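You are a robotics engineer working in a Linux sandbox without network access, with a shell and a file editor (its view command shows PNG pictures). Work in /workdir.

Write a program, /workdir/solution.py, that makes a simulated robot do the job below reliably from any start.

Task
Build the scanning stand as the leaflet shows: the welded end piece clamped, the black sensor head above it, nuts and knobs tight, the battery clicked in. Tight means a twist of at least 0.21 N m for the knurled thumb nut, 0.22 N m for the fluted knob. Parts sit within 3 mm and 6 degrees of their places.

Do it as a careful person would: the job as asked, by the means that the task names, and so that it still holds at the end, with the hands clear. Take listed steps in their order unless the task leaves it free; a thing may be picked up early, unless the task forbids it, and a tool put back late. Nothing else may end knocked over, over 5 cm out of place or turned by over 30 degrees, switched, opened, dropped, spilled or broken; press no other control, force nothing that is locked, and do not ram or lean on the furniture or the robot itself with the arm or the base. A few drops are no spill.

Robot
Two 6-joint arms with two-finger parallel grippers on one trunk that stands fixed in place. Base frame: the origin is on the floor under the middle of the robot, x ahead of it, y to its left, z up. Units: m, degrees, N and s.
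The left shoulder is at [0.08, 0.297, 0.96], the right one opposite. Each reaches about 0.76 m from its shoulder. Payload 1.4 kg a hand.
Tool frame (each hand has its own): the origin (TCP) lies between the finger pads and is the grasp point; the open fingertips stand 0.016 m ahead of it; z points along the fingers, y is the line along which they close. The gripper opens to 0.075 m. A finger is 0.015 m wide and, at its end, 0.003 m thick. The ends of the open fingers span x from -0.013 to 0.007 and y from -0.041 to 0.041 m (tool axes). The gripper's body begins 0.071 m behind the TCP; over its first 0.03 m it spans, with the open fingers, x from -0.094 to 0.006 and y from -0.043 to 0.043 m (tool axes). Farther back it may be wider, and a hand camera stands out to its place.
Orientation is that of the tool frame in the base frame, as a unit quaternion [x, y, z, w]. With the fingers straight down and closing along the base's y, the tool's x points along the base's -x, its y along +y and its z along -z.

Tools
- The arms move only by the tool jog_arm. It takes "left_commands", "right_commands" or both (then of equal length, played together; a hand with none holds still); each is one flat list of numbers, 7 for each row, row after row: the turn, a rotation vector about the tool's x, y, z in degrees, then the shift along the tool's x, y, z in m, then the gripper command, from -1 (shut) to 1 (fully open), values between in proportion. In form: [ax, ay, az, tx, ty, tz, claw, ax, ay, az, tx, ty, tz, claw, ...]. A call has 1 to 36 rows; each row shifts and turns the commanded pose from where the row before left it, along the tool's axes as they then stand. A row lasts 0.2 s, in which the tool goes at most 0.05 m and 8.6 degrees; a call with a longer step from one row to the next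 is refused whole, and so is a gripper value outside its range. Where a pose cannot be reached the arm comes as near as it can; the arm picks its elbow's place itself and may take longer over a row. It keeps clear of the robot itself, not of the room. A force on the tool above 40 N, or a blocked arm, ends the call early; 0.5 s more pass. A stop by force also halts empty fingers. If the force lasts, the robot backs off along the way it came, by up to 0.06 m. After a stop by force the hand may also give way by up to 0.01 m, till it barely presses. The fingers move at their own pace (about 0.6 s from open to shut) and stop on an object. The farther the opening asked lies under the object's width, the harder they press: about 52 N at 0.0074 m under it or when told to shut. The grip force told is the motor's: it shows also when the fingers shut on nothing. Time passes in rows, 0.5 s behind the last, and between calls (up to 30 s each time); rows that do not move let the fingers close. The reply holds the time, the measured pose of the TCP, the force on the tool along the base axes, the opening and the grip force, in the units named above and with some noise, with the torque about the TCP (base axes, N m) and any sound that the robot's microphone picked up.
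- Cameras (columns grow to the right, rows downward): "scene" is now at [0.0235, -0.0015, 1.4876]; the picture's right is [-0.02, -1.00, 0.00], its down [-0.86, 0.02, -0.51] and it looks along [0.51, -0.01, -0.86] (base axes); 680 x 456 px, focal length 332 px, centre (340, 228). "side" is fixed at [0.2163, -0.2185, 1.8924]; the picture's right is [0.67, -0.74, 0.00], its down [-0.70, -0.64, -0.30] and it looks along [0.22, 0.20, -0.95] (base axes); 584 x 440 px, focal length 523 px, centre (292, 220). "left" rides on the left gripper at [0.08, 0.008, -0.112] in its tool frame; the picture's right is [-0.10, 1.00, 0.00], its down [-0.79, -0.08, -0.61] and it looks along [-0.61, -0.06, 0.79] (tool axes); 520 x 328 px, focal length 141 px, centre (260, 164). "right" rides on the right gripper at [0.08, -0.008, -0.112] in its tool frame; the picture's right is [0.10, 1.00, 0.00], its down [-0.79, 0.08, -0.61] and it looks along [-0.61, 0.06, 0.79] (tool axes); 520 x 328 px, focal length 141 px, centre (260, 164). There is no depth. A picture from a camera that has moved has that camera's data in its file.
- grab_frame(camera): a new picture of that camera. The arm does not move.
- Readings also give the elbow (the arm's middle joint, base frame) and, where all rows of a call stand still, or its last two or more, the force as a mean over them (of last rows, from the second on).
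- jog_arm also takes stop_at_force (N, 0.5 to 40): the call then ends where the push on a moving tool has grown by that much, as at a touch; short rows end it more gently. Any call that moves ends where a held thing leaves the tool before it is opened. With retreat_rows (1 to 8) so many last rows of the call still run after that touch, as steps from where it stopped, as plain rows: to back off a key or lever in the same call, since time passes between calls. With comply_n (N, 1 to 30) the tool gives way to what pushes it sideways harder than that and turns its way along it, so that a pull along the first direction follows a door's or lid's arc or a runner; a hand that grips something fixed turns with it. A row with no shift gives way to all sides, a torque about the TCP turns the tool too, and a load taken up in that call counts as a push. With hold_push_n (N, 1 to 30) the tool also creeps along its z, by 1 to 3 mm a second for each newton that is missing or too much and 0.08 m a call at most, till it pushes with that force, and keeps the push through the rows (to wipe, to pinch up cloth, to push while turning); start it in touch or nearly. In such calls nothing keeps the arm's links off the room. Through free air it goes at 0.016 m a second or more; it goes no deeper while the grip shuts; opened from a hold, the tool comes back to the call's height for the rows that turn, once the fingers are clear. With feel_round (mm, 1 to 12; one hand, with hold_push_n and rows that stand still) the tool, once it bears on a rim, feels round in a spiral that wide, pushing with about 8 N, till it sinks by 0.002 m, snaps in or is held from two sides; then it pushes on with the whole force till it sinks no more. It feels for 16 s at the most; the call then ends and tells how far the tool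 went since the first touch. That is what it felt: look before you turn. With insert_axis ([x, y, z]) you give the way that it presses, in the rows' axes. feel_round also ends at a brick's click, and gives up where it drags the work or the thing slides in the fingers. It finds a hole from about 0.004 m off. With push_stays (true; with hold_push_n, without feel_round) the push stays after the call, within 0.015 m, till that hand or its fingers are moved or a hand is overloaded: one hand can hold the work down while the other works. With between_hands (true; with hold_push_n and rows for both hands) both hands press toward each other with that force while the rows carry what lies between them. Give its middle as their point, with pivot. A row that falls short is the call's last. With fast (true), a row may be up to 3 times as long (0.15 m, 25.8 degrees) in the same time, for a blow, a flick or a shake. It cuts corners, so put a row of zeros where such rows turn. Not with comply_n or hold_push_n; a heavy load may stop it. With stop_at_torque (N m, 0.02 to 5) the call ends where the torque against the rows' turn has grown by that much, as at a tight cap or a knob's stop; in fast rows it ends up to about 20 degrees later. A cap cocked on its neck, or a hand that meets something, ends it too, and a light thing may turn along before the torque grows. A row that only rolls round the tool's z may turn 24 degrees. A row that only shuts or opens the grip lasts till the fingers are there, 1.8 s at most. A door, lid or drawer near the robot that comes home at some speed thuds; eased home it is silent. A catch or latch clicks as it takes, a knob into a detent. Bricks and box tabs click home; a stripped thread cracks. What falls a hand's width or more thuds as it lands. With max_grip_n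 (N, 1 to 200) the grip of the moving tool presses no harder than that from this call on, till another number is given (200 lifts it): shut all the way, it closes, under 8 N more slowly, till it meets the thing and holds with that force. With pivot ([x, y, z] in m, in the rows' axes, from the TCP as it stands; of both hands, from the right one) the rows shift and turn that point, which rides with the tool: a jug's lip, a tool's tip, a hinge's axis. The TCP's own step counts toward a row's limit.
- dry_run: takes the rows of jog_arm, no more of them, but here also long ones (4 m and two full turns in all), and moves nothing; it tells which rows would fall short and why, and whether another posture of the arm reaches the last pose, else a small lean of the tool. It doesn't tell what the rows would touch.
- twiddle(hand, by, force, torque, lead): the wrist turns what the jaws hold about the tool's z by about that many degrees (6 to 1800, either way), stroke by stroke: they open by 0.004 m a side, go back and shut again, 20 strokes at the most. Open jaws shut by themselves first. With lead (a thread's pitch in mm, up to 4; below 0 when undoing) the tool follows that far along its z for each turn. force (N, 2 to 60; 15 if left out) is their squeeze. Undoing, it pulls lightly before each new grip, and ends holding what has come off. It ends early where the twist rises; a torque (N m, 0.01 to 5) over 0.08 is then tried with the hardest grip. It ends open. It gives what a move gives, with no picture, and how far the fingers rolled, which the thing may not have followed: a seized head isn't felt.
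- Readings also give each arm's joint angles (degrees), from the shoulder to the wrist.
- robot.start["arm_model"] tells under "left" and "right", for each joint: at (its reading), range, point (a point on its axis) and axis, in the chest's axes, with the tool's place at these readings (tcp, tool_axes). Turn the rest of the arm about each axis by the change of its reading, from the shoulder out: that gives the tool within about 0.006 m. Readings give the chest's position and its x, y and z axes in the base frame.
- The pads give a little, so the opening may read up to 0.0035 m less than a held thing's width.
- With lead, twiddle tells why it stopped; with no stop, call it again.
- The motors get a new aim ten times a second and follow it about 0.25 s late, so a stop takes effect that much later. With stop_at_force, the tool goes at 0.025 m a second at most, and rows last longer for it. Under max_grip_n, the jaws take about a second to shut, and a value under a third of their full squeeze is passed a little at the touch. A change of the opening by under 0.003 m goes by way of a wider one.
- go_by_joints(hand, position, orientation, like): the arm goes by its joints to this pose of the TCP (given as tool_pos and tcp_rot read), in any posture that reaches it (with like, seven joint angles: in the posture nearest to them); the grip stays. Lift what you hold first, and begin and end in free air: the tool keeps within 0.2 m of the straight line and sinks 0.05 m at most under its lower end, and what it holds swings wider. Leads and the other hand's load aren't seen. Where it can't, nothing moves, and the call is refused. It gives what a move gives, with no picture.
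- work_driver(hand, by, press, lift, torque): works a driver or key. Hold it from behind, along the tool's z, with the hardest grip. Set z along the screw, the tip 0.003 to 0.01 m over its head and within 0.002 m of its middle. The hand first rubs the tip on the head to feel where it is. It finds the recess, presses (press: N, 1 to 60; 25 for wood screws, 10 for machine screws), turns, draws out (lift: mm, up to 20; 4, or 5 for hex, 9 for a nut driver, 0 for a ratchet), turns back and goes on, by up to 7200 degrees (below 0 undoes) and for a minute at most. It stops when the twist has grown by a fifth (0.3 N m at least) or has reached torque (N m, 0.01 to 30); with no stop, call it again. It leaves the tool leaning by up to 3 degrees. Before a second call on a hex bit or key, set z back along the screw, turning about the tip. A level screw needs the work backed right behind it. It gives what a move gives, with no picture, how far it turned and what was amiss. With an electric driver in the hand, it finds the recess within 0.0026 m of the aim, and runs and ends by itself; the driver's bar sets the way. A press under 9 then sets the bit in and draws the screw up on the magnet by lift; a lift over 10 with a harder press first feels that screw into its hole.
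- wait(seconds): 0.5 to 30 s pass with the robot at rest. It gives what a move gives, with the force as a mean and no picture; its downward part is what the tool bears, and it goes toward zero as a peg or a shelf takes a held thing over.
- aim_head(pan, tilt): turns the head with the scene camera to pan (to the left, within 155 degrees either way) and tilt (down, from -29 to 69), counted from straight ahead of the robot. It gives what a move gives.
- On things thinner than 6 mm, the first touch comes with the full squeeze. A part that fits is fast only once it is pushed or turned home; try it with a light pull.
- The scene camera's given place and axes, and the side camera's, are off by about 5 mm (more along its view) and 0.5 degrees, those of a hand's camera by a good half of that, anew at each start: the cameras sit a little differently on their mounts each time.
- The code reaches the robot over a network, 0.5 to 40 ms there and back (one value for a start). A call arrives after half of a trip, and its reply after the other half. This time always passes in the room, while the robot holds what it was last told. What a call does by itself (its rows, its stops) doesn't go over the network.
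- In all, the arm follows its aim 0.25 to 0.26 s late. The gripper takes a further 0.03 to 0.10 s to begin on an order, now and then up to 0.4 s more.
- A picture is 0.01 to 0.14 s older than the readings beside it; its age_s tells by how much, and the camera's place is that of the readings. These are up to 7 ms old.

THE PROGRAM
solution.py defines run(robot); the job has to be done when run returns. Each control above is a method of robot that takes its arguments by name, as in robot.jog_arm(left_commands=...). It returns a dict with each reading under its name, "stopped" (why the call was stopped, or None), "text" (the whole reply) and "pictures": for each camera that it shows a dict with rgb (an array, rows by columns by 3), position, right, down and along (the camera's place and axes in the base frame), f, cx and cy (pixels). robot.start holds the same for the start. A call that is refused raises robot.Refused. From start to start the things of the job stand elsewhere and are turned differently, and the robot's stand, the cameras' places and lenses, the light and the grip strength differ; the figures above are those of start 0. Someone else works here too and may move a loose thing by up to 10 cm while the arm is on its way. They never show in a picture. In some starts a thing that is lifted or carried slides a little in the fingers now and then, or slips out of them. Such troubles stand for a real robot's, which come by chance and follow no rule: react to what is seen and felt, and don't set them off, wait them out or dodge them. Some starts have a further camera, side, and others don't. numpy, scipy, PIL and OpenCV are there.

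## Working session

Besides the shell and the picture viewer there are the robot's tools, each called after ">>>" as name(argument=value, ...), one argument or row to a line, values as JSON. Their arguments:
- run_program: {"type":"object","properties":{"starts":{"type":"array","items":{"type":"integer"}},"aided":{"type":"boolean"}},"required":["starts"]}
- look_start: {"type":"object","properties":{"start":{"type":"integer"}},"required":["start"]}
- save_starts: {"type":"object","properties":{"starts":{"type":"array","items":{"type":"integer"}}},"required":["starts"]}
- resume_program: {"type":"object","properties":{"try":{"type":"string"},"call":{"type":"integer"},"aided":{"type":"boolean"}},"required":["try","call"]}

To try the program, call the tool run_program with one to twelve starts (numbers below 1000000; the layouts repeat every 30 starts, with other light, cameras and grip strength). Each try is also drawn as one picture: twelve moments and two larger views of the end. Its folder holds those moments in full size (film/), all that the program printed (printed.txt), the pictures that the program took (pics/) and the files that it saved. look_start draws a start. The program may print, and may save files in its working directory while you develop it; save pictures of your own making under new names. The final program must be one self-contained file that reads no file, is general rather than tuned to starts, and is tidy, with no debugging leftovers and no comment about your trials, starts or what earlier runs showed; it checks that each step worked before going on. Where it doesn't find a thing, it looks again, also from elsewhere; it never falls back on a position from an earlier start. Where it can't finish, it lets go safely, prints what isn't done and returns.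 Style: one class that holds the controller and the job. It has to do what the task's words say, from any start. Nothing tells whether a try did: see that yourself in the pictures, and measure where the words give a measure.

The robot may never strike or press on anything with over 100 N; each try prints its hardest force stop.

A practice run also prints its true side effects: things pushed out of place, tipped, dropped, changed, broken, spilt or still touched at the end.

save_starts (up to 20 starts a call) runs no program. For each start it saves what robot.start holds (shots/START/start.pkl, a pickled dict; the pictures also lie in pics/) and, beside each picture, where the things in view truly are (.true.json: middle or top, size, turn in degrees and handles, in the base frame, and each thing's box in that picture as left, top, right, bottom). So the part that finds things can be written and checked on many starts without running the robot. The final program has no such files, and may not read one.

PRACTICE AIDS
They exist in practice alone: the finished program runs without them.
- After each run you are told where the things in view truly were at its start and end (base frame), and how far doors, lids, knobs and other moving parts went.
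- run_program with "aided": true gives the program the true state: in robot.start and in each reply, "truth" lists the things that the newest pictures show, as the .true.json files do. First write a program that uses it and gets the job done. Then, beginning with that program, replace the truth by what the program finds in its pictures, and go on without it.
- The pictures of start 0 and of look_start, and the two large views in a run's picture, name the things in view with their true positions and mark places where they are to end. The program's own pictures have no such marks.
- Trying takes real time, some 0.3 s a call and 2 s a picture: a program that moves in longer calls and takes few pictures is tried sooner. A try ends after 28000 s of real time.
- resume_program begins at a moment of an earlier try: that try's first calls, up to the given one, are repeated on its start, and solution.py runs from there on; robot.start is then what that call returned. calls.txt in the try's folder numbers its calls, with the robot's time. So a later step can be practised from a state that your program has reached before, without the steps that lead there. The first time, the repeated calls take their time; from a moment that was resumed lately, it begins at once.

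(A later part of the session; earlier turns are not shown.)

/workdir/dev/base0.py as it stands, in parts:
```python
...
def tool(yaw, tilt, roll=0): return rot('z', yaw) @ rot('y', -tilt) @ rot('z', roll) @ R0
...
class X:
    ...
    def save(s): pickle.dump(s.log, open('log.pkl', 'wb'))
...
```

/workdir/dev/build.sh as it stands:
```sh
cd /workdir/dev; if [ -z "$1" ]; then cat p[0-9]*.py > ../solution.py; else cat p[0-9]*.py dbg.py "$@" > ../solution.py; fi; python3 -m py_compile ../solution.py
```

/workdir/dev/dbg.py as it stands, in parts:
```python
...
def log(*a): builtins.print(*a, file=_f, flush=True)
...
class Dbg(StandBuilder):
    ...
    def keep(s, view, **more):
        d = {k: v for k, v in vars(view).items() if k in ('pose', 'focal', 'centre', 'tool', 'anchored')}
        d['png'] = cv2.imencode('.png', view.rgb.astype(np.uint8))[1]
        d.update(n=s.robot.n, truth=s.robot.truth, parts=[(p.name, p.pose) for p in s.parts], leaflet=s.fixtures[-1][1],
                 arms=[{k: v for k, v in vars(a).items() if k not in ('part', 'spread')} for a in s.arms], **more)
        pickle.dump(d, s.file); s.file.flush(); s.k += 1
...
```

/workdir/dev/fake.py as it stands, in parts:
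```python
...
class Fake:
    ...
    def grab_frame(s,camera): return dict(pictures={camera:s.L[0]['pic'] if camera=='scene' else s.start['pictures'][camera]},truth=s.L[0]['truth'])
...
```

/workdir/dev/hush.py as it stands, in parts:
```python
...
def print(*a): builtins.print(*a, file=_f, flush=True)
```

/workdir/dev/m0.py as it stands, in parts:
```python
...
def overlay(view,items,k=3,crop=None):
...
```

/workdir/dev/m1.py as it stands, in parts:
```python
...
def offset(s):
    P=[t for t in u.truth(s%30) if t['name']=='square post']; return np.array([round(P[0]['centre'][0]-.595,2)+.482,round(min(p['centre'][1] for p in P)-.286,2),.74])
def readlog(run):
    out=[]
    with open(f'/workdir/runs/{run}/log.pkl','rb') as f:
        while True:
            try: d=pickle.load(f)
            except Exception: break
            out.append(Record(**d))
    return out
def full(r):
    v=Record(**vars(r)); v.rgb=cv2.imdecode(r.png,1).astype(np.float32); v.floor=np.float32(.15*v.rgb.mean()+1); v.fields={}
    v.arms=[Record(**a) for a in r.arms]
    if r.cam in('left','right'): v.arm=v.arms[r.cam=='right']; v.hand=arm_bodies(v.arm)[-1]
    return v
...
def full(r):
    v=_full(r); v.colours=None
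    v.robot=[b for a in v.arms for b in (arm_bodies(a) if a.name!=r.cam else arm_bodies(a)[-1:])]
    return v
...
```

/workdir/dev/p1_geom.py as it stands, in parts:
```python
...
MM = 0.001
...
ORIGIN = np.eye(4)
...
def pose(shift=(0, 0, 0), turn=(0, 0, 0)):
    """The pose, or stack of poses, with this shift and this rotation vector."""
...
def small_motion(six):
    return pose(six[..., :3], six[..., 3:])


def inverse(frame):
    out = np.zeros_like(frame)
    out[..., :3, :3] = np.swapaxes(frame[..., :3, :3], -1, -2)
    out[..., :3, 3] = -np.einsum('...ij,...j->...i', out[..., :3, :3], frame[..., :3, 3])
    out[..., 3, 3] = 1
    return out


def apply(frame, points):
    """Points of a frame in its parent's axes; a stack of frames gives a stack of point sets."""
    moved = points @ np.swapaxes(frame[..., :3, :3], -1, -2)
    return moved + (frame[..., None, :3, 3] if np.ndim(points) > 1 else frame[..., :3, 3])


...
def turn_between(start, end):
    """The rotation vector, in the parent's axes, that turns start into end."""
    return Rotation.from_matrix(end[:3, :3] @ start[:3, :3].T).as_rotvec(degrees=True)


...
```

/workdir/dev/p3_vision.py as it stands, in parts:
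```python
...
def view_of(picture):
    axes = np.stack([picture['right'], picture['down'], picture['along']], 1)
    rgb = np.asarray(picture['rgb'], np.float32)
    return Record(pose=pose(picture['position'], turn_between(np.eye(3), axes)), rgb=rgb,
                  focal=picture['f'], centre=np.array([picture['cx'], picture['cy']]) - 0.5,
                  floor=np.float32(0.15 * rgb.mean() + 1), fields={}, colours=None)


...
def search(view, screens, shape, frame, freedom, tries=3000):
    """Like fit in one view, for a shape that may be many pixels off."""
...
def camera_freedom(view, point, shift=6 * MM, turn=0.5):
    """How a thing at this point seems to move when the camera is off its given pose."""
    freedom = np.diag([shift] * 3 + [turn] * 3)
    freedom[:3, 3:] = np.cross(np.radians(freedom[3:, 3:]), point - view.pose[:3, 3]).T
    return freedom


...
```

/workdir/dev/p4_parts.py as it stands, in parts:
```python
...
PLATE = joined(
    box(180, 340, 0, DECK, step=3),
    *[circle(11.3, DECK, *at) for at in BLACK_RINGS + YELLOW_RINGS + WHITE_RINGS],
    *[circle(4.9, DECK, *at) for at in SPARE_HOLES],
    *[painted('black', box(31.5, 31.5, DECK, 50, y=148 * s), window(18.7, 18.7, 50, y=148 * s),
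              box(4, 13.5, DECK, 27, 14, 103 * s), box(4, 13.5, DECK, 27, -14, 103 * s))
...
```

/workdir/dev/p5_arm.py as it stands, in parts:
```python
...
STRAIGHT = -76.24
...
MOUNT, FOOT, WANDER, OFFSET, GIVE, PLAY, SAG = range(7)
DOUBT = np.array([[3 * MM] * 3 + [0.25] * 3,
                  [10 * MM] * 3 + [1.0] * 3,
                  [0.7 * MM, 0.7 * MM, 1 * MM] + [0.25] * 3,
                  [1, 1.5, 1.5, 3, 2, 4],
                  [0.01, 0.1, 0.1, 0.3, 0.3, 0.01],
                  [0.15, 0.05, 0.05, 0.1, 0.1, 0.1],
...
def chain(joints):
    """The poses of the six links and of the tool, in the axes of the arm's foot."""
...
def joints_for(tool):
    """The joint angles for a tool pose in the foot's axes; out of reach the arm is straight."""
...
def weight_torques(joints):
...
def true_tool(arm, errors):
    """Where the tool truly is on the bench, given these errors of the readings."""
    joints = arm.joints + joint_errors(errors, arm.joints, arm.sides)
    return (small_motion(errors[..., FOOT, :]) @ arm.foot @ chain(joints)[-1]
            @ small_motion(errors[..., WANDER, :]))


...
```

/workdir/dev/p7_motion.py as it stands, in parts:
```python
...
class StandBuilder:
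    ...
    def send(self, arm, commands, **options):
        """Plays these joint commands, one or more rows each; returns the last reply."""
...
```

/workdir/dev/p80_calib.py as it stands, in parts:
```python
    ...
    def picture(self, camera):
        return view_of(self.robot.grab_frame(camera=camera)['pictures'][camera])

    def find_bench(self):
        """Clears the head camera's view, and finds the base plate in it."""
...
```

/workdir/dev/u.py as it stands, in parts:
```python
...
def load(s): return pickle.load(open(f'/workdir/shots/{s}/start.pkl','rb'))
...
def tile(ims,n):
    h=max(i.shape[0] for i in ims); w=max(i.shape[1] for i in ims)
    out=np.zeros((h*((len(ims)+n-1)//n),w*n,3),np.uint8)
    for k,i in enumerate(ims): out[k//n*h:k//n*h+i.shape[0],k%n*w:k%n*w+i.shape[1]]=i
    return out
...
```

>>> run_program(
  starts=[15,26],
  aided=true,
)

```text
start 15: the program ran to its end; ended at 60 s after 60 calls; force stops 0; side effects: none; picture: runs/011_start15/film.png
truly, at the start (base frame, m): rest button middle [0.326, 0.326, 0.754], turned 126.0 degrees; rest button middle [0.558, 0.325, 0.754], turned 104.0 degrees; rest button middle [0.385, 0.254, 0.754], turned -154.0 degrees; locating pin middle [0.594, 0.321, 0.761], turned 87.0 degrees; locating pin middle [0.507, 0.308, 0.761], turned -53.0 degrees; reference target middle [0.364, 0.492, 0.768], turned 17.0 degrees; reference target middle [0.489, 0.259, 0.768], turned -21.0 degrees; welded end piece middle [0.394, -0.247, 0.761], turned -178.0 degrees; strap clamp middle [0.465, 0.378, 0.756], turned -29.0 degrees; strap clamp middle [0.555, 0.388, 0.753], turned -96.0 degrees; square post middle [0.645, 0.4, 0.83], turned -90.0 degrees; square post middle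 [0.645, 0.336, 0.83], turned -90.0 degrees; sensor bridge middle [0.376, 0.05, 0.762], turned -90.0 degrees; black sensor head middle [0.442, -0.397, 0.78], turned -24.0 degrees; knurled thumb nut middle [0.542, 0.537, 0.748], turned 25.0 degrees; knurled thumb nut middle [0.79, 0.339, 0.748], turned 29.0 degrees
truly, at the end (base frame, m): rest button middle [0.326, 0.326, 0.754], turned 126.0 degrees; rest button middle [0.558, 0.325, 0.754], turned 104.0 degrees; rest button middle [0.385, 0.254, 0.754], turned -154.0 degrees; locating pin middle [0.594, 0.321, 0.761], turned 87.0 degrees; locating pin middle [0.507, 0.308, 0.761], turned -53.0 degrees; reference target middle [0.364, 0.492, 0.768], turned 17.0 degrees; reference target middle [0.489, 0.259, 0.768], turned -21.0 degrees; welded end piece middle [0.394, -0.247, 0.761], turned -178.0 degrees; strap clamp middle [0.465, 0.378, 0.756], turned -29.0 degrees; strap clamp middle [0.555, 0.388, 0.753], turned -96.0 degrees; square post middle [0.645, 0.4, 0.83], turned -90.0 degrees; square post middle [0.645, 0.336, 0.83], turned -90.0 degrees; sensor bridge middle [0.376, 0.05, 0.762], turned -90.0 degrees; black sensor head middle [0.442, -0.397, 0.78], turned -24.0 degrees; knurled thumb nut middle [0.542, 0.537, 0.748], turned 25.0 degrees; knurled thumb nut middle [0.79, 0.339, 0.748], turned 29.0 degrees

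start 26: the program ran to its end; ended at 59 s after 60 calls; force stops 0; side effects: none; picture: runs/011_start26/film.png
truly, at the start (base frame, m): rest button middle [0.722, 0.294, 0.754], turned -79.0 degrees; rest button middle [0.57, 0.107, 0.754], turned -165.0 degrees; rest button middle [0.519, 0.118, 0.754], turned 114.0 degrees; locating pin middle [0.43, 0.281, 0.761], turned -103.0 degrees; locating pin middle [0.54, 0.206, 0.761], turned -38.0 degrees; reference target middle [0.571, 0.309, 0.768], turned -16.0 degrees; reference target middle [0.741, 0.218, 0.768], turned 51.0 degrees; welded end piece middle [0.406, -0.473, 0.761], turned -8.0 degrees; strap clamp middle [0.463, 0.275, 0.754], turned -90.0 degrees; strap clamp middle [0.517, 0.275, 0.754], turned -90.0 degrees; square post middle [0.595, 0.25, 0.83], turned -90.0 degrees; square post middle [0.595, 0.186, 0.83], turned -90.0 degrees; sensor bridge middle [0.284, -0.043, 0.758], turned -90.0 degrees; black sensor head middle [0.81, -0.379, 0.78], turned 135.0 degrees; knurled thumb nut middle [0.487, 0.373, 0.748], turned 160.0 degrees; knurled thumb nut middle [0.558, 0.372, 0.748], turned -64.0 degrees
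truly, at the end (base frame, m): rest button middle [0.722, 0.294, 0.754], turned -79.0 degrees; rest button middle [0.57, 0.107, 0.754], turned -165.0 degrees; rest button middle [0.519, 0.118, 0.754], turned 114.0 degrees; locating pin middle [0.43, 0.281, 0.761], turned -103.0 degrees; locating pin middle [0.54, 0.206, 0.761], turned -38.0 degrees; reference target middle [0.571, 0.309, 0.768], turned -16.0 degrees; reference target middle [0.741, 0.218, 0.768], turned 51.0 degrees; welded end piece middle [0.406, -0.473, 0.761], turned -8.0 degrees; strap clamp middle [0.463, 0.275, 0.754], turned -90.0 degrees; strap clamp middle [0.517, 0.275, 0.754], turned -90.0 degrees; square post middle [0.595, 0.25, 0.83], turned -90.0 degrees; square post middle [0.595, 0.186, 0.83], turned -90.0 degrees; sensor bridge middle [0.284, -0.043, 0.758], turned -90.0 degrees; black sensor head middle [0.81, -0.379, 0.78], turned 135.0 degrees; knurled thumb nut middle [0.487, 0.373, 0.748], turned 160.0 degrees; knurled thumb nut middle [0.558, 0.372, 0.748], turned -64.0 degrees
```

```bash
cd /workdir/dev; cat > an23.py <<'E'
from m1 import *
np.set_printoptions(precision=1)
E={15:([-.5,-1.3,.3,0,-.2,-.1],[-6.6,-5.2,1.6,.1,-.7,.2],[-.5,-.6,.2,-4.7,-1,-1]),26:([-1.4,-1.8,-.7,0,0,0],[-4.8,-2.4,12,0,-.8,.5],[0,.1,-.2,-2.7,-.1,1.2])}
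out={}
for s in (15,26):
    L=readlog(f'011_start{s}'); old=Record(**readlog(f'010_start{s}')[1].arms[0]); e=0*DOUBT; e[GIVE]=[0,.05,.035,.5,.7,0]; e[PLAY]=[.16,.05,0,0,.05,.05]; e[SAG]=[0,0,0,.04,.13,0]
    e[0],e[1],e[3]=E[s]; e[:2,:3]*=MM
    for i,l in enumerate(L[2:],2):
        v=full(l); a=v.arm; a.foot=old.foot; v.pose=true_tool(a,e)@old.mount@small_motion(e[0]); hand=(v.hand[0],true_tool(a,e))
        f=search(v,[hand],PLATE,ORIGIN,camera_freedom(v,PLATE.middle,.008,2)); T=inverse(f.pose)@true_tool(a,e)
        dq=joints_for(inverse(small_motion(e[1])@a.foot)@T)-joints_for(inverse(small_motion(e[1])@a.foot)@true_tool(a,e))
        out.setdefault(i,[str(a.joints.round().astype(int))+' %.2f'%weight_torques(a.joints)[3]]).append('%.2f pitch %.1f %s'%(f.found,dq[1:4].sum(),dq[3:]))
for i in out: print(i,' | '.join(out[i]))
E
python3 an23.py
```

```text
2 [-33  27   5 -75  -1   1] 1.09 | 0.97 pitch -0.1 [-0.2  0.0  0.1] | 0.94 pitch 0.1 [ 0.3  0.1 -0.0]
3 [  3  65 -58 -18 -54 -18] 0.48 | 0.91 pitch -5.3 [-1.4 -0.2 -0.2] | 0.96 pitch 0.4 [ 0.8 -0.3 -0.4]
4 [  3  65 -59 -18 -54 -18] 0.48 | 0.94 pitch 0.0 [-4.7 -0.2 -0.1] | 0.94 pitch 0.4 [ 0.7 -0.4 -0.4]
5 [  3  65 -58 -24 -55 -18] 0.59 | 0.93 pitch 0.1 [-4.2 -0.2  0.0] | 0.95 pitch 0.6 [ 0.5 -0.5 -0.3]
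6 [  3  65 -57 -20 -55 -18] 0.49 | 0.91 pitch 0.0 [-4.3 -0.2 -0.1] | 0.93 pitch 0.4 [ 0.5 -0.4 -0.5]
7 [  3  64 -56 -12 -55 -18] 0.34 | 0.93 pitch 0.1 [-4.4 -0.2 -0.1] | 0.98 pitch 0.2 [ 0.0  0.1 -0.1]
8 [  3  64 -56 -12 -55 -70] 0.33 | 0.97 pitch 0.7 [-3.8 -0.3 -0.4] | 0.90 pitch 0.3 [-0.3  0.0 -0.1]
9 [  3  65 -57 -11 -30 -70] 0.34 | 0.92 pitch 0.0 [-4.9 -0.2 -0.2] | 0.95 pitch 0.2 [-0.4 -0.4 -0.2]
10 [-40  42 -14 -65  -1   0] 0.99 | 0.96 pitch 1.7 [-0.5  0.1  0.0] | 0.91 pitch 0.1 [ 0.4 -0.2 -0.2]
11 [-40  41 -15 -50   0  -1] 0.76 | 0.94 pitch -0.4 [-1.0  0.1  0.1] | 0.96 pitch -0.0 [ 0.2  0.1 -0.2]
12 [-40  41 -15 -41   0   0] 0.57 | 0.95 pitch 0.3 [ 0.6 -0.3  0.2] | 0.98 pitch 0.1 [ 0.4  0.2 -0.2]
13 [-40  41 -15 -34   0   0] 0.42 | 0.97 pitch 0.1 [ 0.2 -0.0  0.1] | 0.92 pitch 0.1 [ 0.4  0.2 -0.0]
14 [-40  41 -15 -25   0   0] 0.24 | 0.97 pitch -0.2 [-0.5  0.1  0.2] | 0.92 pitch 0.5 [ 1.5 -0.5 -0.8]
15 [-40  41 -15 -18   0   0] 0.07 | 0.97 pitch -0.2 [-0.3  0.0  0.2] | 1.00 pitch -0.4 [-0.5  0.1 -0.2]
16 [-40  41 -15 -10   0   0] -0.10 | 0.98 pitch 0.6 [ 1.8 -0.5 -0.2] | 1.00 pitch -0.5 [-0.6  0.2 -0.3]
17 [-40  41 -15 -17   0   0] 0.04 | 0.96 pitch -0.1 [-0.3  0.1  0.1] | 0.98 pitch -0.3 [-0.6  0.0 -0.4]
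18 [-40  41 -15 -25   0   0] 0.23 | 0.97 pitch -0.1 [-0.4  0.0  0.2] | 0.93 pitch 0.8 [ 2.1 -0.1 -0.8]
19 [-40  41 -15 -32   0   0] 0.40 | 0.95 pitch -0.0 [-0.2  0.1  0.1] | 0.92 pitch 0.1 [ 0.3  0.1 -0.2]
20 [-40  41 -15 -40   0   0] 0.56 | 0.96 pitch 0.2 [ 0.6 -0.1  0.2] | 0.97 pitch 0.1 [ 0.5  0.2 -0.2]
21 [-40  41 -15 -49   0   0] 0.76 | 0.95 pitch -0.3 [-0.8 -0.0  0.0] | 0.97 pitch 0.1 [ 0.3  0.1 -0.2]
22 [-40  41 -15 -64   0   0] 1.01 | 0.96 pitch -0.1 [-0.1 -0.2  0.1] | 0.90 pitch 0.0 [ 0.2 -0.0 -0.1]
23 [-40  41 -15 -25   0   0] 0.25 | 0.95 pitch -0.3 [-0.7 -0.0 -0.0] | 0.95 pitch -0.3 [-0.4  0.0 -0.2]
24 [  -2    9   60 -121  -52  -89] 1.09 | 0.87 pitch 0.8 [ 3.3  0.1 -0.5] | 0.94 pitch 0.0 [ 0.1 -0.0 -0.0]
25 [-30  19  11 -71  -1   0] 1.04 | 0.95 pitch -0.1 [-0.2 -0.3 -0.0] | 0.96 pitch 0.1 [ 0.3 -0.0 -0.1]
26 [-61  66 -55 -19  52  21] 0.40 | 0.94 pitch 0.3 [ 0.6  0.3  0.6] | 0.98 pitch 0.4 [ 1.6  0.2  0.1]
27 [-66  64 -47 -23  59  -4] 0.36 | 0.96 pitch 0.4 [ 0.7 -0.0  0.3] | 0.94 pitch 0.2 [ 0.7  0.2 -0.1]
```

```bash
cd /workdir/dev; cat >> an23.py <<'E'
E
cat > an24.py <<'E'
from m1 import *
np.set_printoptions(precision=1)
s=15; L=readlog(f'011_start{s}'); old=Record(**readlog(f'010_start{s}')[1].arms[0]); e=0*DOUBT; e[GIVE]=[0,.05,.035,.5,.7,0]; e[PLAY]=[.16,.05,0,0,.05,.05]; e[SAG]=[0,0,0,.04,.13,0]
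e[0],e[1],e[3]=[-.5,-1.3,.3,0,-.2,-.1],[-6.6,-5.2,1.6,.1,-.7,.2],[-.5,-.6,.2,-4.7,-1,-1]; e[:2,:3]*=MM; ims=[]
for i in (3,4,7,9):
    v=full(L[i]); a=v.arm; a.foot=old.foot; v.pose=true_tool(a,e)@old.mount@small_motion(e[0]); hand=(v.hand[0],true_tool(a,e))
    f=search(v,[hand],PLATE,ORIGIN,camera_freedom(v,PLATE.middle,.008,2)); C=inverse(f.pose)@v.pose
    print(i,a.joints,np.array(a.angles),(C-v.pose)[:3,3]*1e3,turn_between(v.pose,C),v.pose[:3,3]*1e3); ims.append(overlay(v,[(PLATE,ORIGIN,[])],2)[:400,200:900])
u.save('a',u.tile(ims,2))
E
python3 an24.py
```

```text
3 [  2.9  64.8 -58.2 -18.1 -54.4 -17.7] [ -2.9  65.0   0.0  31.3  72.2  35.6 -17.7] [ 11.1   1.9  16.1] [ 0.1 -5.5  0.0] [-52.9 252.7 193.4]
4 [  2.9  65.2 -58.9 -17.6 -54.4 -17.8] [ -2.9  65.0   0.0  31.5  72.2  35.6 -17.7] [-7.3  0.4 -3.1] [-0.2 -0.1 -0.0] [-53.0 253.4 193.1]
7 [  3.0  64.5 -56.3 -12.3 -54.7 -18.1] [ -3.0  64.4   0.0  33.8  77.6  35.3 -18.0] [-7.6 -1.2 -3.2] [-0.2 -0.0 -0.2] [-73.6 253.8 198.0]
9 [  3.0  65.0 -57.4 -11.4 -30.4 -69.9] [ -3.1  65.1   0.0  32.3  78.8  59.6 -70.0] [-7.8 -1.3 -3.4] [-0.2 -0.1 -0.3] [   6.8  351.8  172.0]
```

View /workdir/v/a.png

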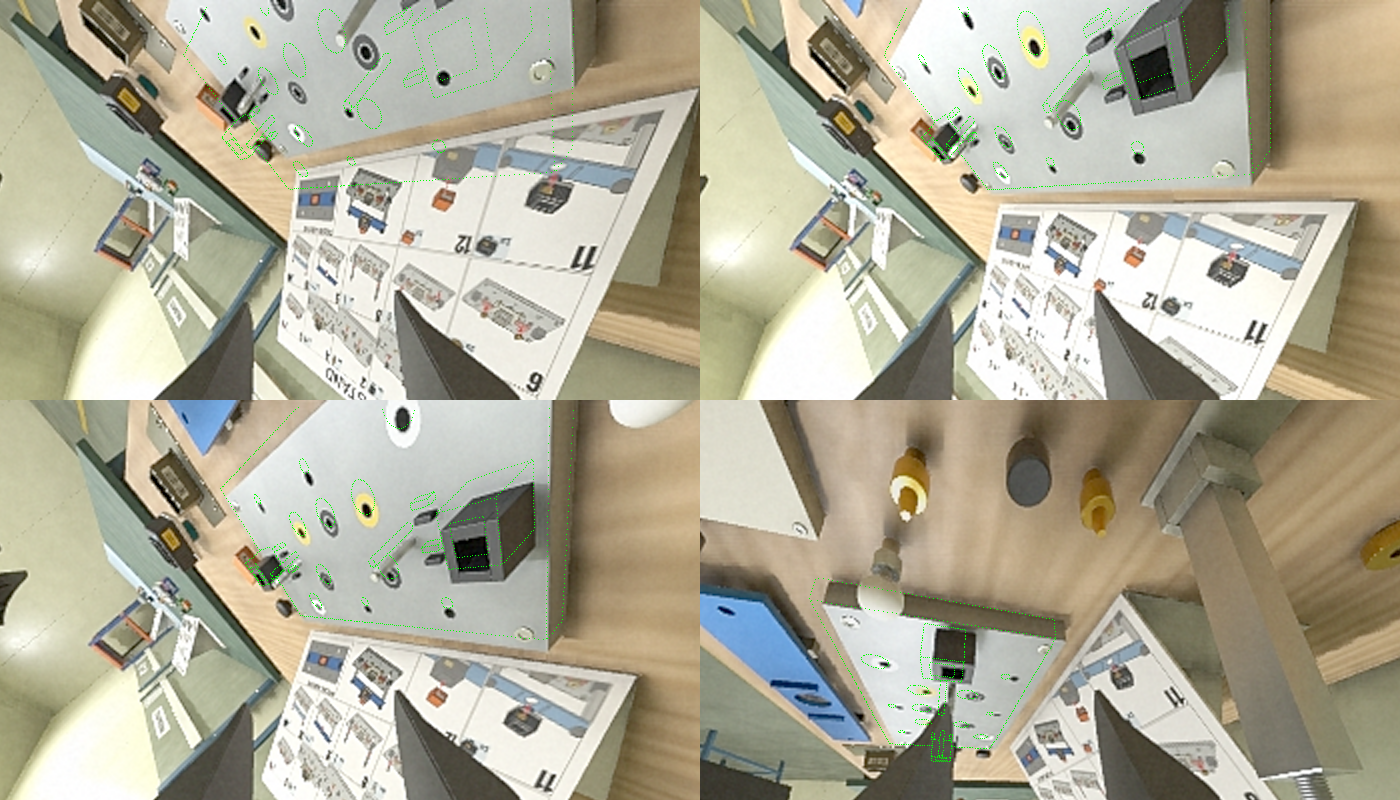

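```bash
cd /workdir/dev; cat > e7.py <<'E'
def run(robot):
    s=Dbg(robot); v=s.find_bench(); s.keep(v,cam='scene'); a=s.arms[0]
    def go(q):
        q=np.array(q,float); n=int(np.abs(q-a.command).max()/7)+2
        r=s.send(a,list(np.linspace(a.command,q,n)[1:])+[q])
    def burst(tag):
        P=[]; log(tag,s.robot.t,a.joints,a.force,a.moment)
        for k in range(7):
            P.append(s.robot.grab_frame(camera='left')['pictures']['left'])
            if k>1: time.sleep(.4)
        g=[cv2.GaussianBlur(np.float32(p['rgb']).mean(2),(0,0),1)[:150] for p in P]
        log('  ',[(p.get('age_s'),round(float(np.abs(x-g[-1]).mean()),1),round(1e3*float(np.linalg.norm(np.subtract(p['position'],P[-1]['position']))),1)) for p,x in zip(P,g)])
    go([-10,5,5,-60,0,0]); s.picture('left')
    for k in range(3):
        go([-33,28,4,-76,-1,2]); s.picture('left') if k==0 else burst('A'); go([3,64,-56,-20,-55,-18]); burst('B')
E
sh build.sh e7.py
```

```text
(no output)
```

>>> run_program(
  starts=[15],
  aided=true,
)

```text
start 15: the program ran to its end; ended at 38 s after 50 calls; force stops 0; side effects: none; picture: runs/012_start15/film.png
truly, at the start (base frame, m): rest button middle [0.326, 0.326, 0.754], turned 126.0 degrees; rest button middle [0.558, 0.325, 0.754], turned 104.0 degrees; rest button middle [0.385, 0.254, 0.754], turned -154.0 degrees; locating pin middle [0.594, 0.321, 0.761], turned 87.0 degrees; locating pin middle [0.507, 0.308, 0.761], turned -53.0 degrees; reference target middle [0.364, 0.492, 0.768], turned 17.0 degrees; reference target middle [0.489, 0.259, 0.768], turned -21.0 degrees; welded end piece middle [0.394, -0.247, 0.761], turned -178.0 degrees; strap clamp middle [0.465, 0.378, 0.756], turned -29.0 degrees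; strap clamp middle [0.555, 0.388, 0.753], turned -96.0 degrees; square post middle [0.645, 0.4, 0.83], turned -90.0 degrees; square post middle [0.645, 0.336, 0.83], turned -90.0 degrees; sensor bridge middle [0.376, 0.05, 0.762], turned -90.0 degrees; black sensor head middle [0.442, -0.397, 0.78], turned -24.0 degrees; knurled thumb nut middle [0.542, 0.537, 0.748], turned 25.0 degrees; knurled thumb nut middle [0.79, 0.339, 0.748], turned 29.0 degrees
truly, at the end (base frame, m): rest button middle [0.326, 0.326, 0.754], turned 126.0 degrees; rest button middle [0.558, 0.325, 0.754], turned 104.0 degrees; rest button middle [0.385, 0.254, 0.754], turned -154.0 degrees; locating pin middle [0.594, 0.321, 0.761], turned 87.0 degrees; locating pin middle [0.507, 0.308, 0.761], turned -53.0 degrees; reference target middle [0.489, 0.259, 0.768], turned -21.0 degrees; welded end piece middle [0.394, -0.247, 0.761], turned -178.0 degrees; strap clamp middle [0.465, 0.378, 0.756], turned -29.0 degrees; strap clamp middle [0.555, 0.388, 0.753], turned -96.0 degrees; square post middle [0.645, 0.4, 0.83], turned -90.0 degrees; square post middle [0.645, 0.336, 0.83], turned -90.0 degrees; sensor bridge middle [0.376, 0.05, 0.762], turned -90.0 degrees; black sensor head middle [0.442, -0.397, 0.78], turned -24.0 degrees; knurled thumb nut middle [0.542, 0.537, 0.748], turned 25.0 degrees; knurled thumb nut middle [0.79, 0.339, 0.748], turned 29.0 degrees; fluted knob middle [0.607, -0.186, 0.751], turned -3.0 degrees
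```

```bash
cd /workdir; cat runs/012_start15/out.txt
```

```text
B 18.0 [  3.0  65.5 -58.8 -17.4 -54.7 -17.6] [3.8 0.9 0.3] [0.1 0.2 0.1]
   [(0.033, 32.9, 0.5), (0.043, 34.4, 0.4), (0.029, 37.4, 0.5), (0.048, 39.0, 1.6), (0.032, 18.4, 1.6), (0.05, 3.8, 0.0), (0.035, 0.0, 0.0)]
A 22.7 [-33.0  28.8   5.3 -75.5  -1.2   1.7] [-1.7  3.2 -2.7] [-0.0  0.0 -0.1]
   [(0.038, 44.2, 1.0), (0.024, 44.5, 0.7), (0.044, 45.7, 0.7), (0.029, 39.1, 3.1), (0.047, 11.8, 0.2), (0.032, 13.9, 0.2), (0.05, 0.0, 0.0)]
B 27.3 [  3.1  64.2 -56.7 -19.4 -54.6 -17.6] [12.6  1.8  0.2] [-0.0  0.1  0.0]
   [(0.029, 30.9, 0.6), (0.049, 30.3, 0.4), (0.036, 28.7, 0.2), (0.054, 23.3, 1.5), (0.039, 8.4, 0.5), (0.057, 3.9, 0.0), (0.041, 0.0, 0.0)]
A 32.0 [-32.7  28.7   5.6 -75.6  -1.9   1.6] [-0.2  0.0 -2.7] [ 0.0  0.0 -0.1]
   [(0.054, 46.1, 0.2), (0.041, 51.0, 1.2), (0.027, 41.9, 1.9), (0.046, 31.2, 2.7), (0.03, 18.4, 0.2), (0.025, 8.5, 0.1), (0.043, 0.0, 0.0)]
B 36.7 [  3.0  65.1 -57.8 -18.4 -54.5 -17.7] [10.2  0.8  1.5] [0.0 0.1 0.0]
   [(0.032, 39.1, 1.3), (0.052, 37.5, 1.5), (0.039, 35.6, 1.7), (0.057, 37.7, 1.9), (0.042, 23.0, 1.9), (0.026, 8.7, 0.0), (0.044, 0.0, 0.0)]
```

```bash
cd /workdir/dev; cat > an24.py <<'E'
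from m1 import *
import json
np.set_printoptions(precision=1)
l=readlog('012_start15')[0]; a=Record(**l.arms[0]); W=a.foot@inverse(a.stand)
F=sorted(f for f in glob.glob('/workdir/runs/012_start15/pics/*left.png') if '/000' not in f); ims=[]
t=[x.split()[1] for x in open('/workdir/runs/012_start15/calls.txt') if 'grab' in x][1:]
for i,f in enumerate(F[:23]):
    j=json.load(open(f[:-3]+'json')); j['rgb']=cv2.imread(f)[...,::-1]; v=view_of(j); v.pose=W@v.pose
    r=search(v,[],PLATE,ORIGIN,camera_freedom(v,PLATE.middle,.015,4),6000); C=inverse(r.pose)@v.pose
    print(i,t[i],'%.2f'%r.found,(C-v.pose)[:3,3]*1e3,turn_between(v.pose,C),v.pose[:3,3]*1e3); ims.append(j['rgb'])
u.save('a',u.tile(ims[9:15],3))
E
python3 an24.py
```

```text
0 13.1 0.70 [ -9.2  -7.2 -13.7] [-2.2 -5.4 -0.1] [-173.0  214.2  322.7]
1 15.5 0.98 [  0.3 -13.8  -2.2] [-2.1 -4.0 -1.7] [-156.1   57.1  201.7]
2 18.0 0.92 [14.6 -9.0  9.2] [  0.1 -11.3  -1.3] [-56.2 263.3 199.8]
3 18.0 0.91 [14.2 -9.0  8.9] [  0.1 -11.3  -1.4] [-56.0 263.3 200.0]
4 18.0 0.92 [13.9 -9.3  8.4] [  0.1 -11.2  -1.4] [-55.5 263.6 200.1]
5 18.5 0.93 [ 7.9 -9.9  1.4] [-0.0 -9.1 -1.4] [-54.8 263.7 200.9]
6 18.9 0.95 [ -0.3 -10.0  -7.1] [-0.2 -6.7 -1.4] [-54.8 263.7 200.9]
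7 19.3 0.93 [ -4.7 -10.2 -11.1] [-0.3 -5.4 -1.3] [-55.8 263.5 199.7]
8 19.7 0.93 [ -4.8 -10.2 -11.1] [-0.3 -5.5 -1.3] [-55.8 263.5 199.7]
9 22.7 0.94 [-17.6  -2.6 -20.6] [ 0.5 -0.0 -1.6] [-160.3   56.6  184.9]
10 22.7 0.95 [-16.7  -2.9 -20.0] [ 0.4 -0.2 -1.7] [-160.5   56.7  184.7]
11 22.7 0.95 [-16.9  -2.8 -20.1] [ 0.3 -0.3 -1.7] [-160.3   56.9  184.7]
12 23.1 0.92 [ -6.7  -9.0 -10.4] [-1.0 -2.1 -1.8] [-162.8   58.4  182.3]
13 23.6 0.95 [ -0.3 -13.6  -4.3] [-2.1 -3.9 -1.7] [-160.9   57.3  184.1]
14 24.0 0.94 [  0.1 -13.7  -4.0] [-2.1 -4.0 -1.8] [-160.9   57.3  184.2]
15 24.4 0.95 [  0.2 -13.0  -5.3] [-2.3 -4.2 -1.9] [-160.8   57.2  184.3]
16 27.4 0.92 [11.7 -9.4  4.9] [  0.0 -10.0  -1.4] [-54.9 264.9 198.8]
17 27.4 0.91 [11.9 -9.4  5.2] [  0.0 -10.1  -1.3] [-55.1 264.8 198.6]
18 27.4 0.91 [11.1 -9.2  3.9] [-0.0 -9.9 -1.3] [-55.2 264.7 198.4]
19 27.8 0.94 [ 4.3 -9.2 -3.9] [-0.2 -7.5 -1.3] [-54.3 264.4 199.6]
20 28.2 0.92 [ -3.3  -9.9 -10.3] [-0.3 -5.6 -1.3] [-54.8 264.8 198.7]
21 28.6 0.91 [ -3.7  -9.7 -10.4] [-0.3 -5.4 -1.3] [-55.0 264.6 198.3]
22 29.1 0.91 [ -3.7  -9.7 -10.4] [-0.3 -5.4 -1.3] [-55.0 264.6 198.3]
```

View /workdir/v/a.png

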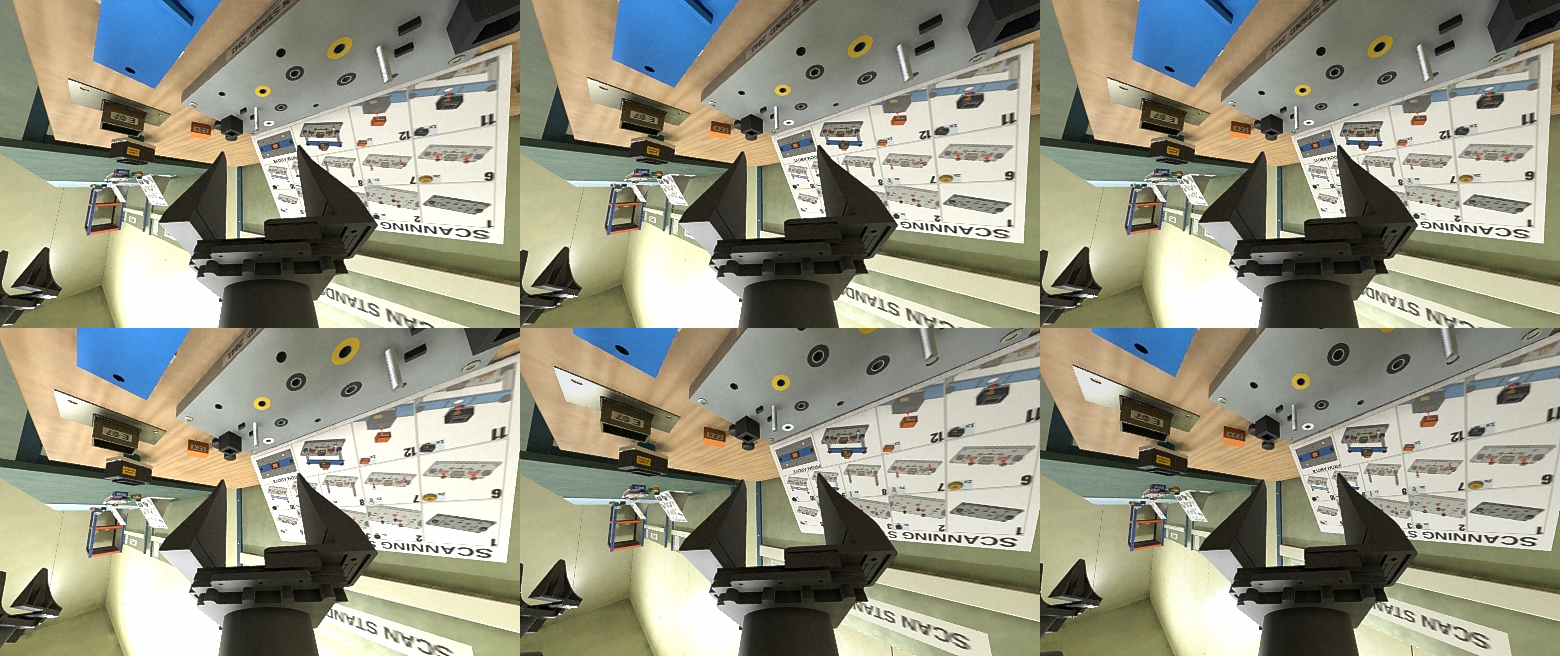

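```bash
cd /workdir/dev; cat > e7.py <<'E'
def run(robot):
    s=Dbg(robot); v=s.find_bench(); s.keep(v,cam='scene')
    for a in s.arms:
        def go(q,shot=True):
            q=np.array(q,float)*(a.side,1,1,1,a.side,a.side); n=int(np.abs(q-a.command).max()/6)+2
            r=s.send(a,list(np.linspace(a.command,q,n)[1:])+[q]*(12 if shot else 1))
            if not shot: return
            v=s.picture(a.name); v.anchored=False; v.tool=a.tool
            if a.mount is None: a.mount=inverse(a.stand@chain(a.joints)[-1])@v.pose
            v.pose=a.tool@a.mount; s.keep(v,cam=a.name); log(s.k,a.joints,r['stopped'],r['text'][:200] if q[2]<-70 else '')
        go([-10,5,5,-60,0,0],False)
        for b in (80,60,45,35,28,22,17,13,9,6,3,9,17):
            j2=68-b/2; j3=STRAIGHT+b; go([-8,j2,j3,-12-j2-j3,-45,-30])
        go([-10,5,5,-60,0,0],False); go([48,-3,9,-42,0,0],False)
E
sh build.sh e7.py
cat > an24.py <<'E'
from m1 import *
np.set_printoptions(precision=1)
for s in (15,21,24):
  L=readlog(f'013_start{s}')
  for cam in('left','right'):
    o=[];D=ORIGIN;first=None
    for l in L:
        if l.cam!=cam: continue
        v=full(l); a=v.arm; P=v.pose; v.pose=P@D
        r=search(v,[],PLATE,ORIGIN,camera_freedom(v,PLATE.middle,.012,3),5000); C=inverse(r.pose)@v.pose; D=inverse(P)@C
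        T=inverse(pose(-offset(s))@a.stand)@C@inverse(a.mount); fr=chain(a.joints); w=apply(T@inverse(fr[-1]),fr[3][:3,3]); sh=fr[1][:3,3]
        o.append('%.0f:%.0f(%+.0f,%.1f)'%(a.joints[2]-STRAIGHT,1e3*np.linalg.norm(w-sh),1e3*(np.linalg.norm(w-sh)-np.linalg.norm(fr[3][:3,3]-sh)),turn_between(fr[-1],T)[1])+'?'*(r.found<.75))
    print(s,cam,*o)
E
```

```text
(no output)
```

>>> run_program(
  starts=[15,21,24],
  aided=true,
)

```text
start 15: the program ran to its end; ended at 115 s after 64 calls; force stops 0; side effects: none; picture: runs/013_start15/film.png
truly, at the start (base frame, m): rest button middle [0.326, 0.326, 0.754], turned 126.0 degrees; rest button middle [0.558, 0.325, 0.754], turned 104.0 degrees; rest button middle [0.385, 0.254, 0.754], turned -154.0 degrees; locating pin middle [0.594, 0.321, 0.761], turned 87.0 degrees; locating pin middle [0.507, 0.308, 0.761], turned -53.0 degrees; reference target middle [0.364, 0.492, 0.768], turned 17.0 degrees; reference target middle [0.489, 0.259, 0.768], turned -21.0 degrees; welded end piece middle [0.394, -0.247, 0.761], turned -178.0 degrees; strap clamp middle [0.465, 0.378, 0.756], turned -29.0 degrees; strap clamp middle [0.555, 0.388, 0.753], turned -96.0 degrees; square post middle [0.645, 0.4, 0.83], turned -90.0 degrees; square post middle [0.645, 0.336, 0.83], turned -90.0 degrees; sensor bridge middle [0.376, 0.05, 0.762], turned -90.0 degrees; black sensor head middle [0.442, -0.397, 0.78], turned -24.0 degrees; knurled thumb nut middle [0.542, 0.537, 0.748], turned 25.0 degrees; knurled thumb nut middle [0.79, 0.339, 0.748], turned 29.0 degrees
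truly, at the end (base frame, m): rest button middle [0.326, 0.326, 0.754], turned 126.0 degrees; rest button middle [0.558, 0.325, 0.754], turned 104.0 degrees; rest button middle [0.385, 0.254, 0.754], turned -154.0 degrees; locating pin middle [0.594, 0.321, 0.761], turned 87.0 degrees; locating pin middle [0.507, 0.308, 0.761], turned -53.0 degrees; reference target middle [0.364, 0.492, 0.768], turned 17.0 degrees; reference target middle [0.489, 0.259, 0.768], turned -21.0 degrees; welded end piece middle [0.394, -0.247, 0.761], turned -178.0 degrees; strap clamp middle [0.465, 0.378, 0.756], turned -29.0 degrees; strap clamp middle [0.555, 0.388, 0.753], turned -96.0 degrees; square post middle [0.645, 0.4, 0.83], turned -90.0 degrees; square post middle [0.645, 0.336, 0.83], turned -90.0 degrees; sensor bridge middle [0.376, 0.05, 0.762], turned -90.0 degrees; black sensor head middle [0.442, -0.397, 0.78], turned -24.0 degrees; knurled thumb nut middle [0.542, 0.537, 0.748], turned 25.0 degrees; knurled thumb nut middle [0.79, 0.339, 0.748], turned 29.0 degrees

start 21: the program ran to its end; ended at 117 s after 64 calls; force stops 0; side effects: none; picture: runs/013_start21/film.png
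truly, at the start (base frame, m): rest button middle [0.533, 0.158, 0.754], turned -102.0 degrees; rest button middle [0.7, 0.144, 0.754], turned -54.0 degrees; rest button middle [0.441, 0.152, 0.749], turned -117.0 degrees; locating pin middle [0.575, 0.225, 0.761], turned -138.0 degrees; locating pin middle [0.416, -0.15, 0.761], turned 82.0 degrees; reference target middle [0.663, 0.075, 0.768], turned -143.0 degrees; reference target middle [0.456, 0.409, 0.768], turned -64.0 degrees; welded end piece middle [0.378, -0.479, 0.761], turned -79.0 degrees; strap clamp middle [0.39, 0.395, 0.746], turned 57.0 degrees; strap clamp middle [0.619, 0.156, 0.746], turned -104.0 degrees; square post middle [0.645, 0.3, 0.83], turned -90.0 degrees; square post middle [0.645, 0.236, 0.83], turned -90.0 degrees; sensor bridge middle [0.346, -0.117, 0.762], turned -85.0 degrees; black sensor head middle [0.496, -0.294, 0.78], turned 138.0 degrees; knurled thumb nut middle [0.331, 0.225, 0.748], turned -61.0 degrees; knurled thumb nut middle [0.665, -0.002, 0.748], turned -17.0 degrees
truly, at the end (base frame, m): rest button middle [0.533, 0.158, 0.754], turned -102.0 degrees; rest button middle [0.7, 0.144, 0.754], turned -54.0 degrees; rest button middle [0.441, 0.152, 0.749], turned -117.0 degrees; locating pin middle [0.575, 0.225, 0.761], turned -138.0 degrees; locating pin middle [0.416, -0.15, 0.761], turned 82.0 degrees; reference target middle [0.663, 0.075, 0.768], turned -143.0 degrees; reference target middle [0.456, 0.409, 0.768], turned -64.0 degrees; welded end piece middle [0.378, -0.479, 0.761], turned -79.0 degrees; strap clamp middle [0.39, 0.395, 0.746], turned 57.0 degrees; strap clamp middle [0.619, 0.156, 0.746], turned -104.0 degrees; square post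 middle [0.645, 0.3, 0.83], turned -90.0 degrees; square post middle [0.645, 0.236, 0.83], turned -90.0 degrees; sensor bridge middle [0.346, -0.117, 0.762], turned -85.0 degrees; black sensor head middle [0.496, -0.294, 0.78], turned 138.0 degrees; knurled thumb nut middle [0.331, 0.225, 0.748], turned -61.0 degrees; knurled thumb nut middle [0.665, -0.002, 0.748], turned -17.0 degrees

start 24: the program ran to its end; ended at 118 s after 64 calls; force stops 0; side effects: none; picture: runs/013_start24/film.png
truly, at the start (base frame, m): rest button middle [0.525, 0.501, 0.754], turned -119.0 degrees; rest button middle [0.762, 0.227, 0.754], turned 98.0 degrees; rest button middle [0.519, 0.292, 0.754], turned -66.0 degrees; locating pin middle [0.665, 0.392, 0.761], turned 15.0 degrees; locating pin middle [0.66, 0.264, 0.761], turned 142.0 degrees; reference target middle [0.482, 0.205, 0.75], turned -140.0 degrees; reference target middle [0.39, 0.451, 0.768], turned 12.0 degrees; welded end piece middle [0.45, -0.493, 0.761], turned 86.0 degrees; strap clamp middle [0.462, 0.248, 0.746], turned -122.0 degrees; strap clamp middle [0.532, 0.199, 0.746], turned 59.0 degrees; square post middle [0.595, 0.35, 0.83], turned -90.0 degrees; square post middle [0.595, 0.286, 0.83], turned -90.0 degrees; sensor bridge middle [0.326, 0.0, 0.762], turned -90.0 degrees; black sensor head middle [0.427, -0.231, 0.78], turned 152.0 degrees; knurled thumb nut middle [0.284, 0.457, 0.748], turned -68.0 degrees; knurled thumb nut middle [0.604, 0.404, 0.748], turned 48.0 degrees
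truly, at the end (base frame, m): rest button middle [0.525, 0.501, 0.754], turned -119.0 degrees; rest button middle [0.762, 0.227, 0.754], turned 98.0 degrees; rest button middle [0.519, 0.292, 0.754], turned -66.0 degrees; locating pin middle [0.665, 0.392, 0.761], turned 15.0 degrees; locating pin middle [0.66, 0.264, 0.761], turned 142.0 degrees; reference target middle [0.482, 0.205, 0.75], turned -140.0 degrees; reference target middle [0.39, 0.451, 0.768], turned 12.0 degrees; welded end piece middle [0.45, -0.493, 0.761], turned 86.0 degrees; strap clamp middle [0.462, 0.248, 0.746], turned -122.0 degrees; strap clamp middle [0.532, 0.199, 0.746], turned 59.0 degrees; square post middle [0.595, 0.35, 0.83], turned -90.0 degrees; square post middle [0.595, 0.286, 0.83], turned -90.0 degrees; sensor bridge middle [0.326, 0.0, 0.762], turned -90.0 degrees; black sensor head middle [0.427, -0.231, 0.78], turned 152.0 degrees; knurled thumb nut middle [0.284, 0.457, 0.748], turned -68.0 degrees; knurled thumb nut middle [0.604, 0.404, 0.748], turned 48.0 degrees
```

```bash
cd /workdir/dev; sed -i "s/'?'\*(r.found<.75)/'?'*int(r.found<.75)/" an24.py; python3 an24.py; sed -n 9,12p ../runs/013_start15/out.txt
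```

```text
15 left 80:374(-22,-5.4) 62:421(-22,-5.3) 47:452(-22,-5.1) 37:467(-23,-5.2) 30:475(-24,-5.1) 23:480(-26,-5.3) 20:482(-27,-5.1) 16:482(-29,-5.2) 11:479(-35,-4.9) 10:479(-35,-5.0) 8:477(-38,-5.0) 7:476(-39,-5.1) 19:479(-30,-5.3)
15 right 80:389(-7,-1.7) 61:440(-5,-1.3) 46:470(-6,-1.6) 36:484(-8,-1.7) 28:493(-8,-1.6) 22:499(-7,-1.6) 17:503(-8,-1.6) 11:504(-10,-1.8) 8:505(-10,-1.7) 4:507(-9,-1.5) 4:507(-9,-1.6) 8:505(-10,-1.6) 18:501(-9,-1.6)
21 left 81:404(+11,5.4) 61:456(+11,5.6) 47:485(+11,5.4) 36:500(+9,5.1) 30:507(+8,5.2) 23:513(+7,5.0) 18:516(+6,5.1) 15:516(+4,5.1) 11:515(+1,4.7) 7:512(-3,4.5) 7:511(-4,4.4) 9:514(-1,4.8) 17:516(+6,5.3)
21 right 81:404(+10,2.6) 61:455(+11,2.9) 46:485(+10,2.8) 36:500(+9,2.7) 30:508(+9,2.8) 24:512(+7,2.8) 20:514(+5,2.8) 17:514(+3,2.7) 12:511(-3,2.3) 12:509(-4,2.1) 13:509(-4,2.2) 11:510(-4,2.3) 18:514(+4,2.9)
24 left 81:389(-4,-0.4) 62:436(-7,-0.9) 47:468(-6,-0.8) 37:484(-6,-0.6) 30:491(-7,-0.8) 24:498(-7,-0.9) 19:502(-7,-0.8) 15:504(-7,-0.7) 11:506(-8,-0.8) 11:506(-7,-0.7) 8:508(-7,-0.8) 12:507(-6,-0.6) 18:503(-6,-0.5)
24 right 81:393(-1,-0.5) 62:442(-2,-0.8) 46:473(-1,-0.6) 37:489(-1,-0.6) 31:497(-1,-0.6) 25:503(-1,-0.6) 20:508(-0,-0.5) 18:510(-0,-0.5) 16:511(-0,-0.4) 14:513(-0,-0.5) 12:513(-0,-0.5) 13:512(-1,-0.5) 18:509(-1,-0.4)
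10 [ -8.1  63.8 -65.3  -9.0 -44.5 -29.3] None 
11 [ -8.1  64.1 -66.0  -8.6 -44.5 -29.4] None t: 46.9
left_tool_pos: [0.541, 0.1291, 0.9319]
left_tcp_rot: [0.329, 0.862, -0.355, 0.153]
```

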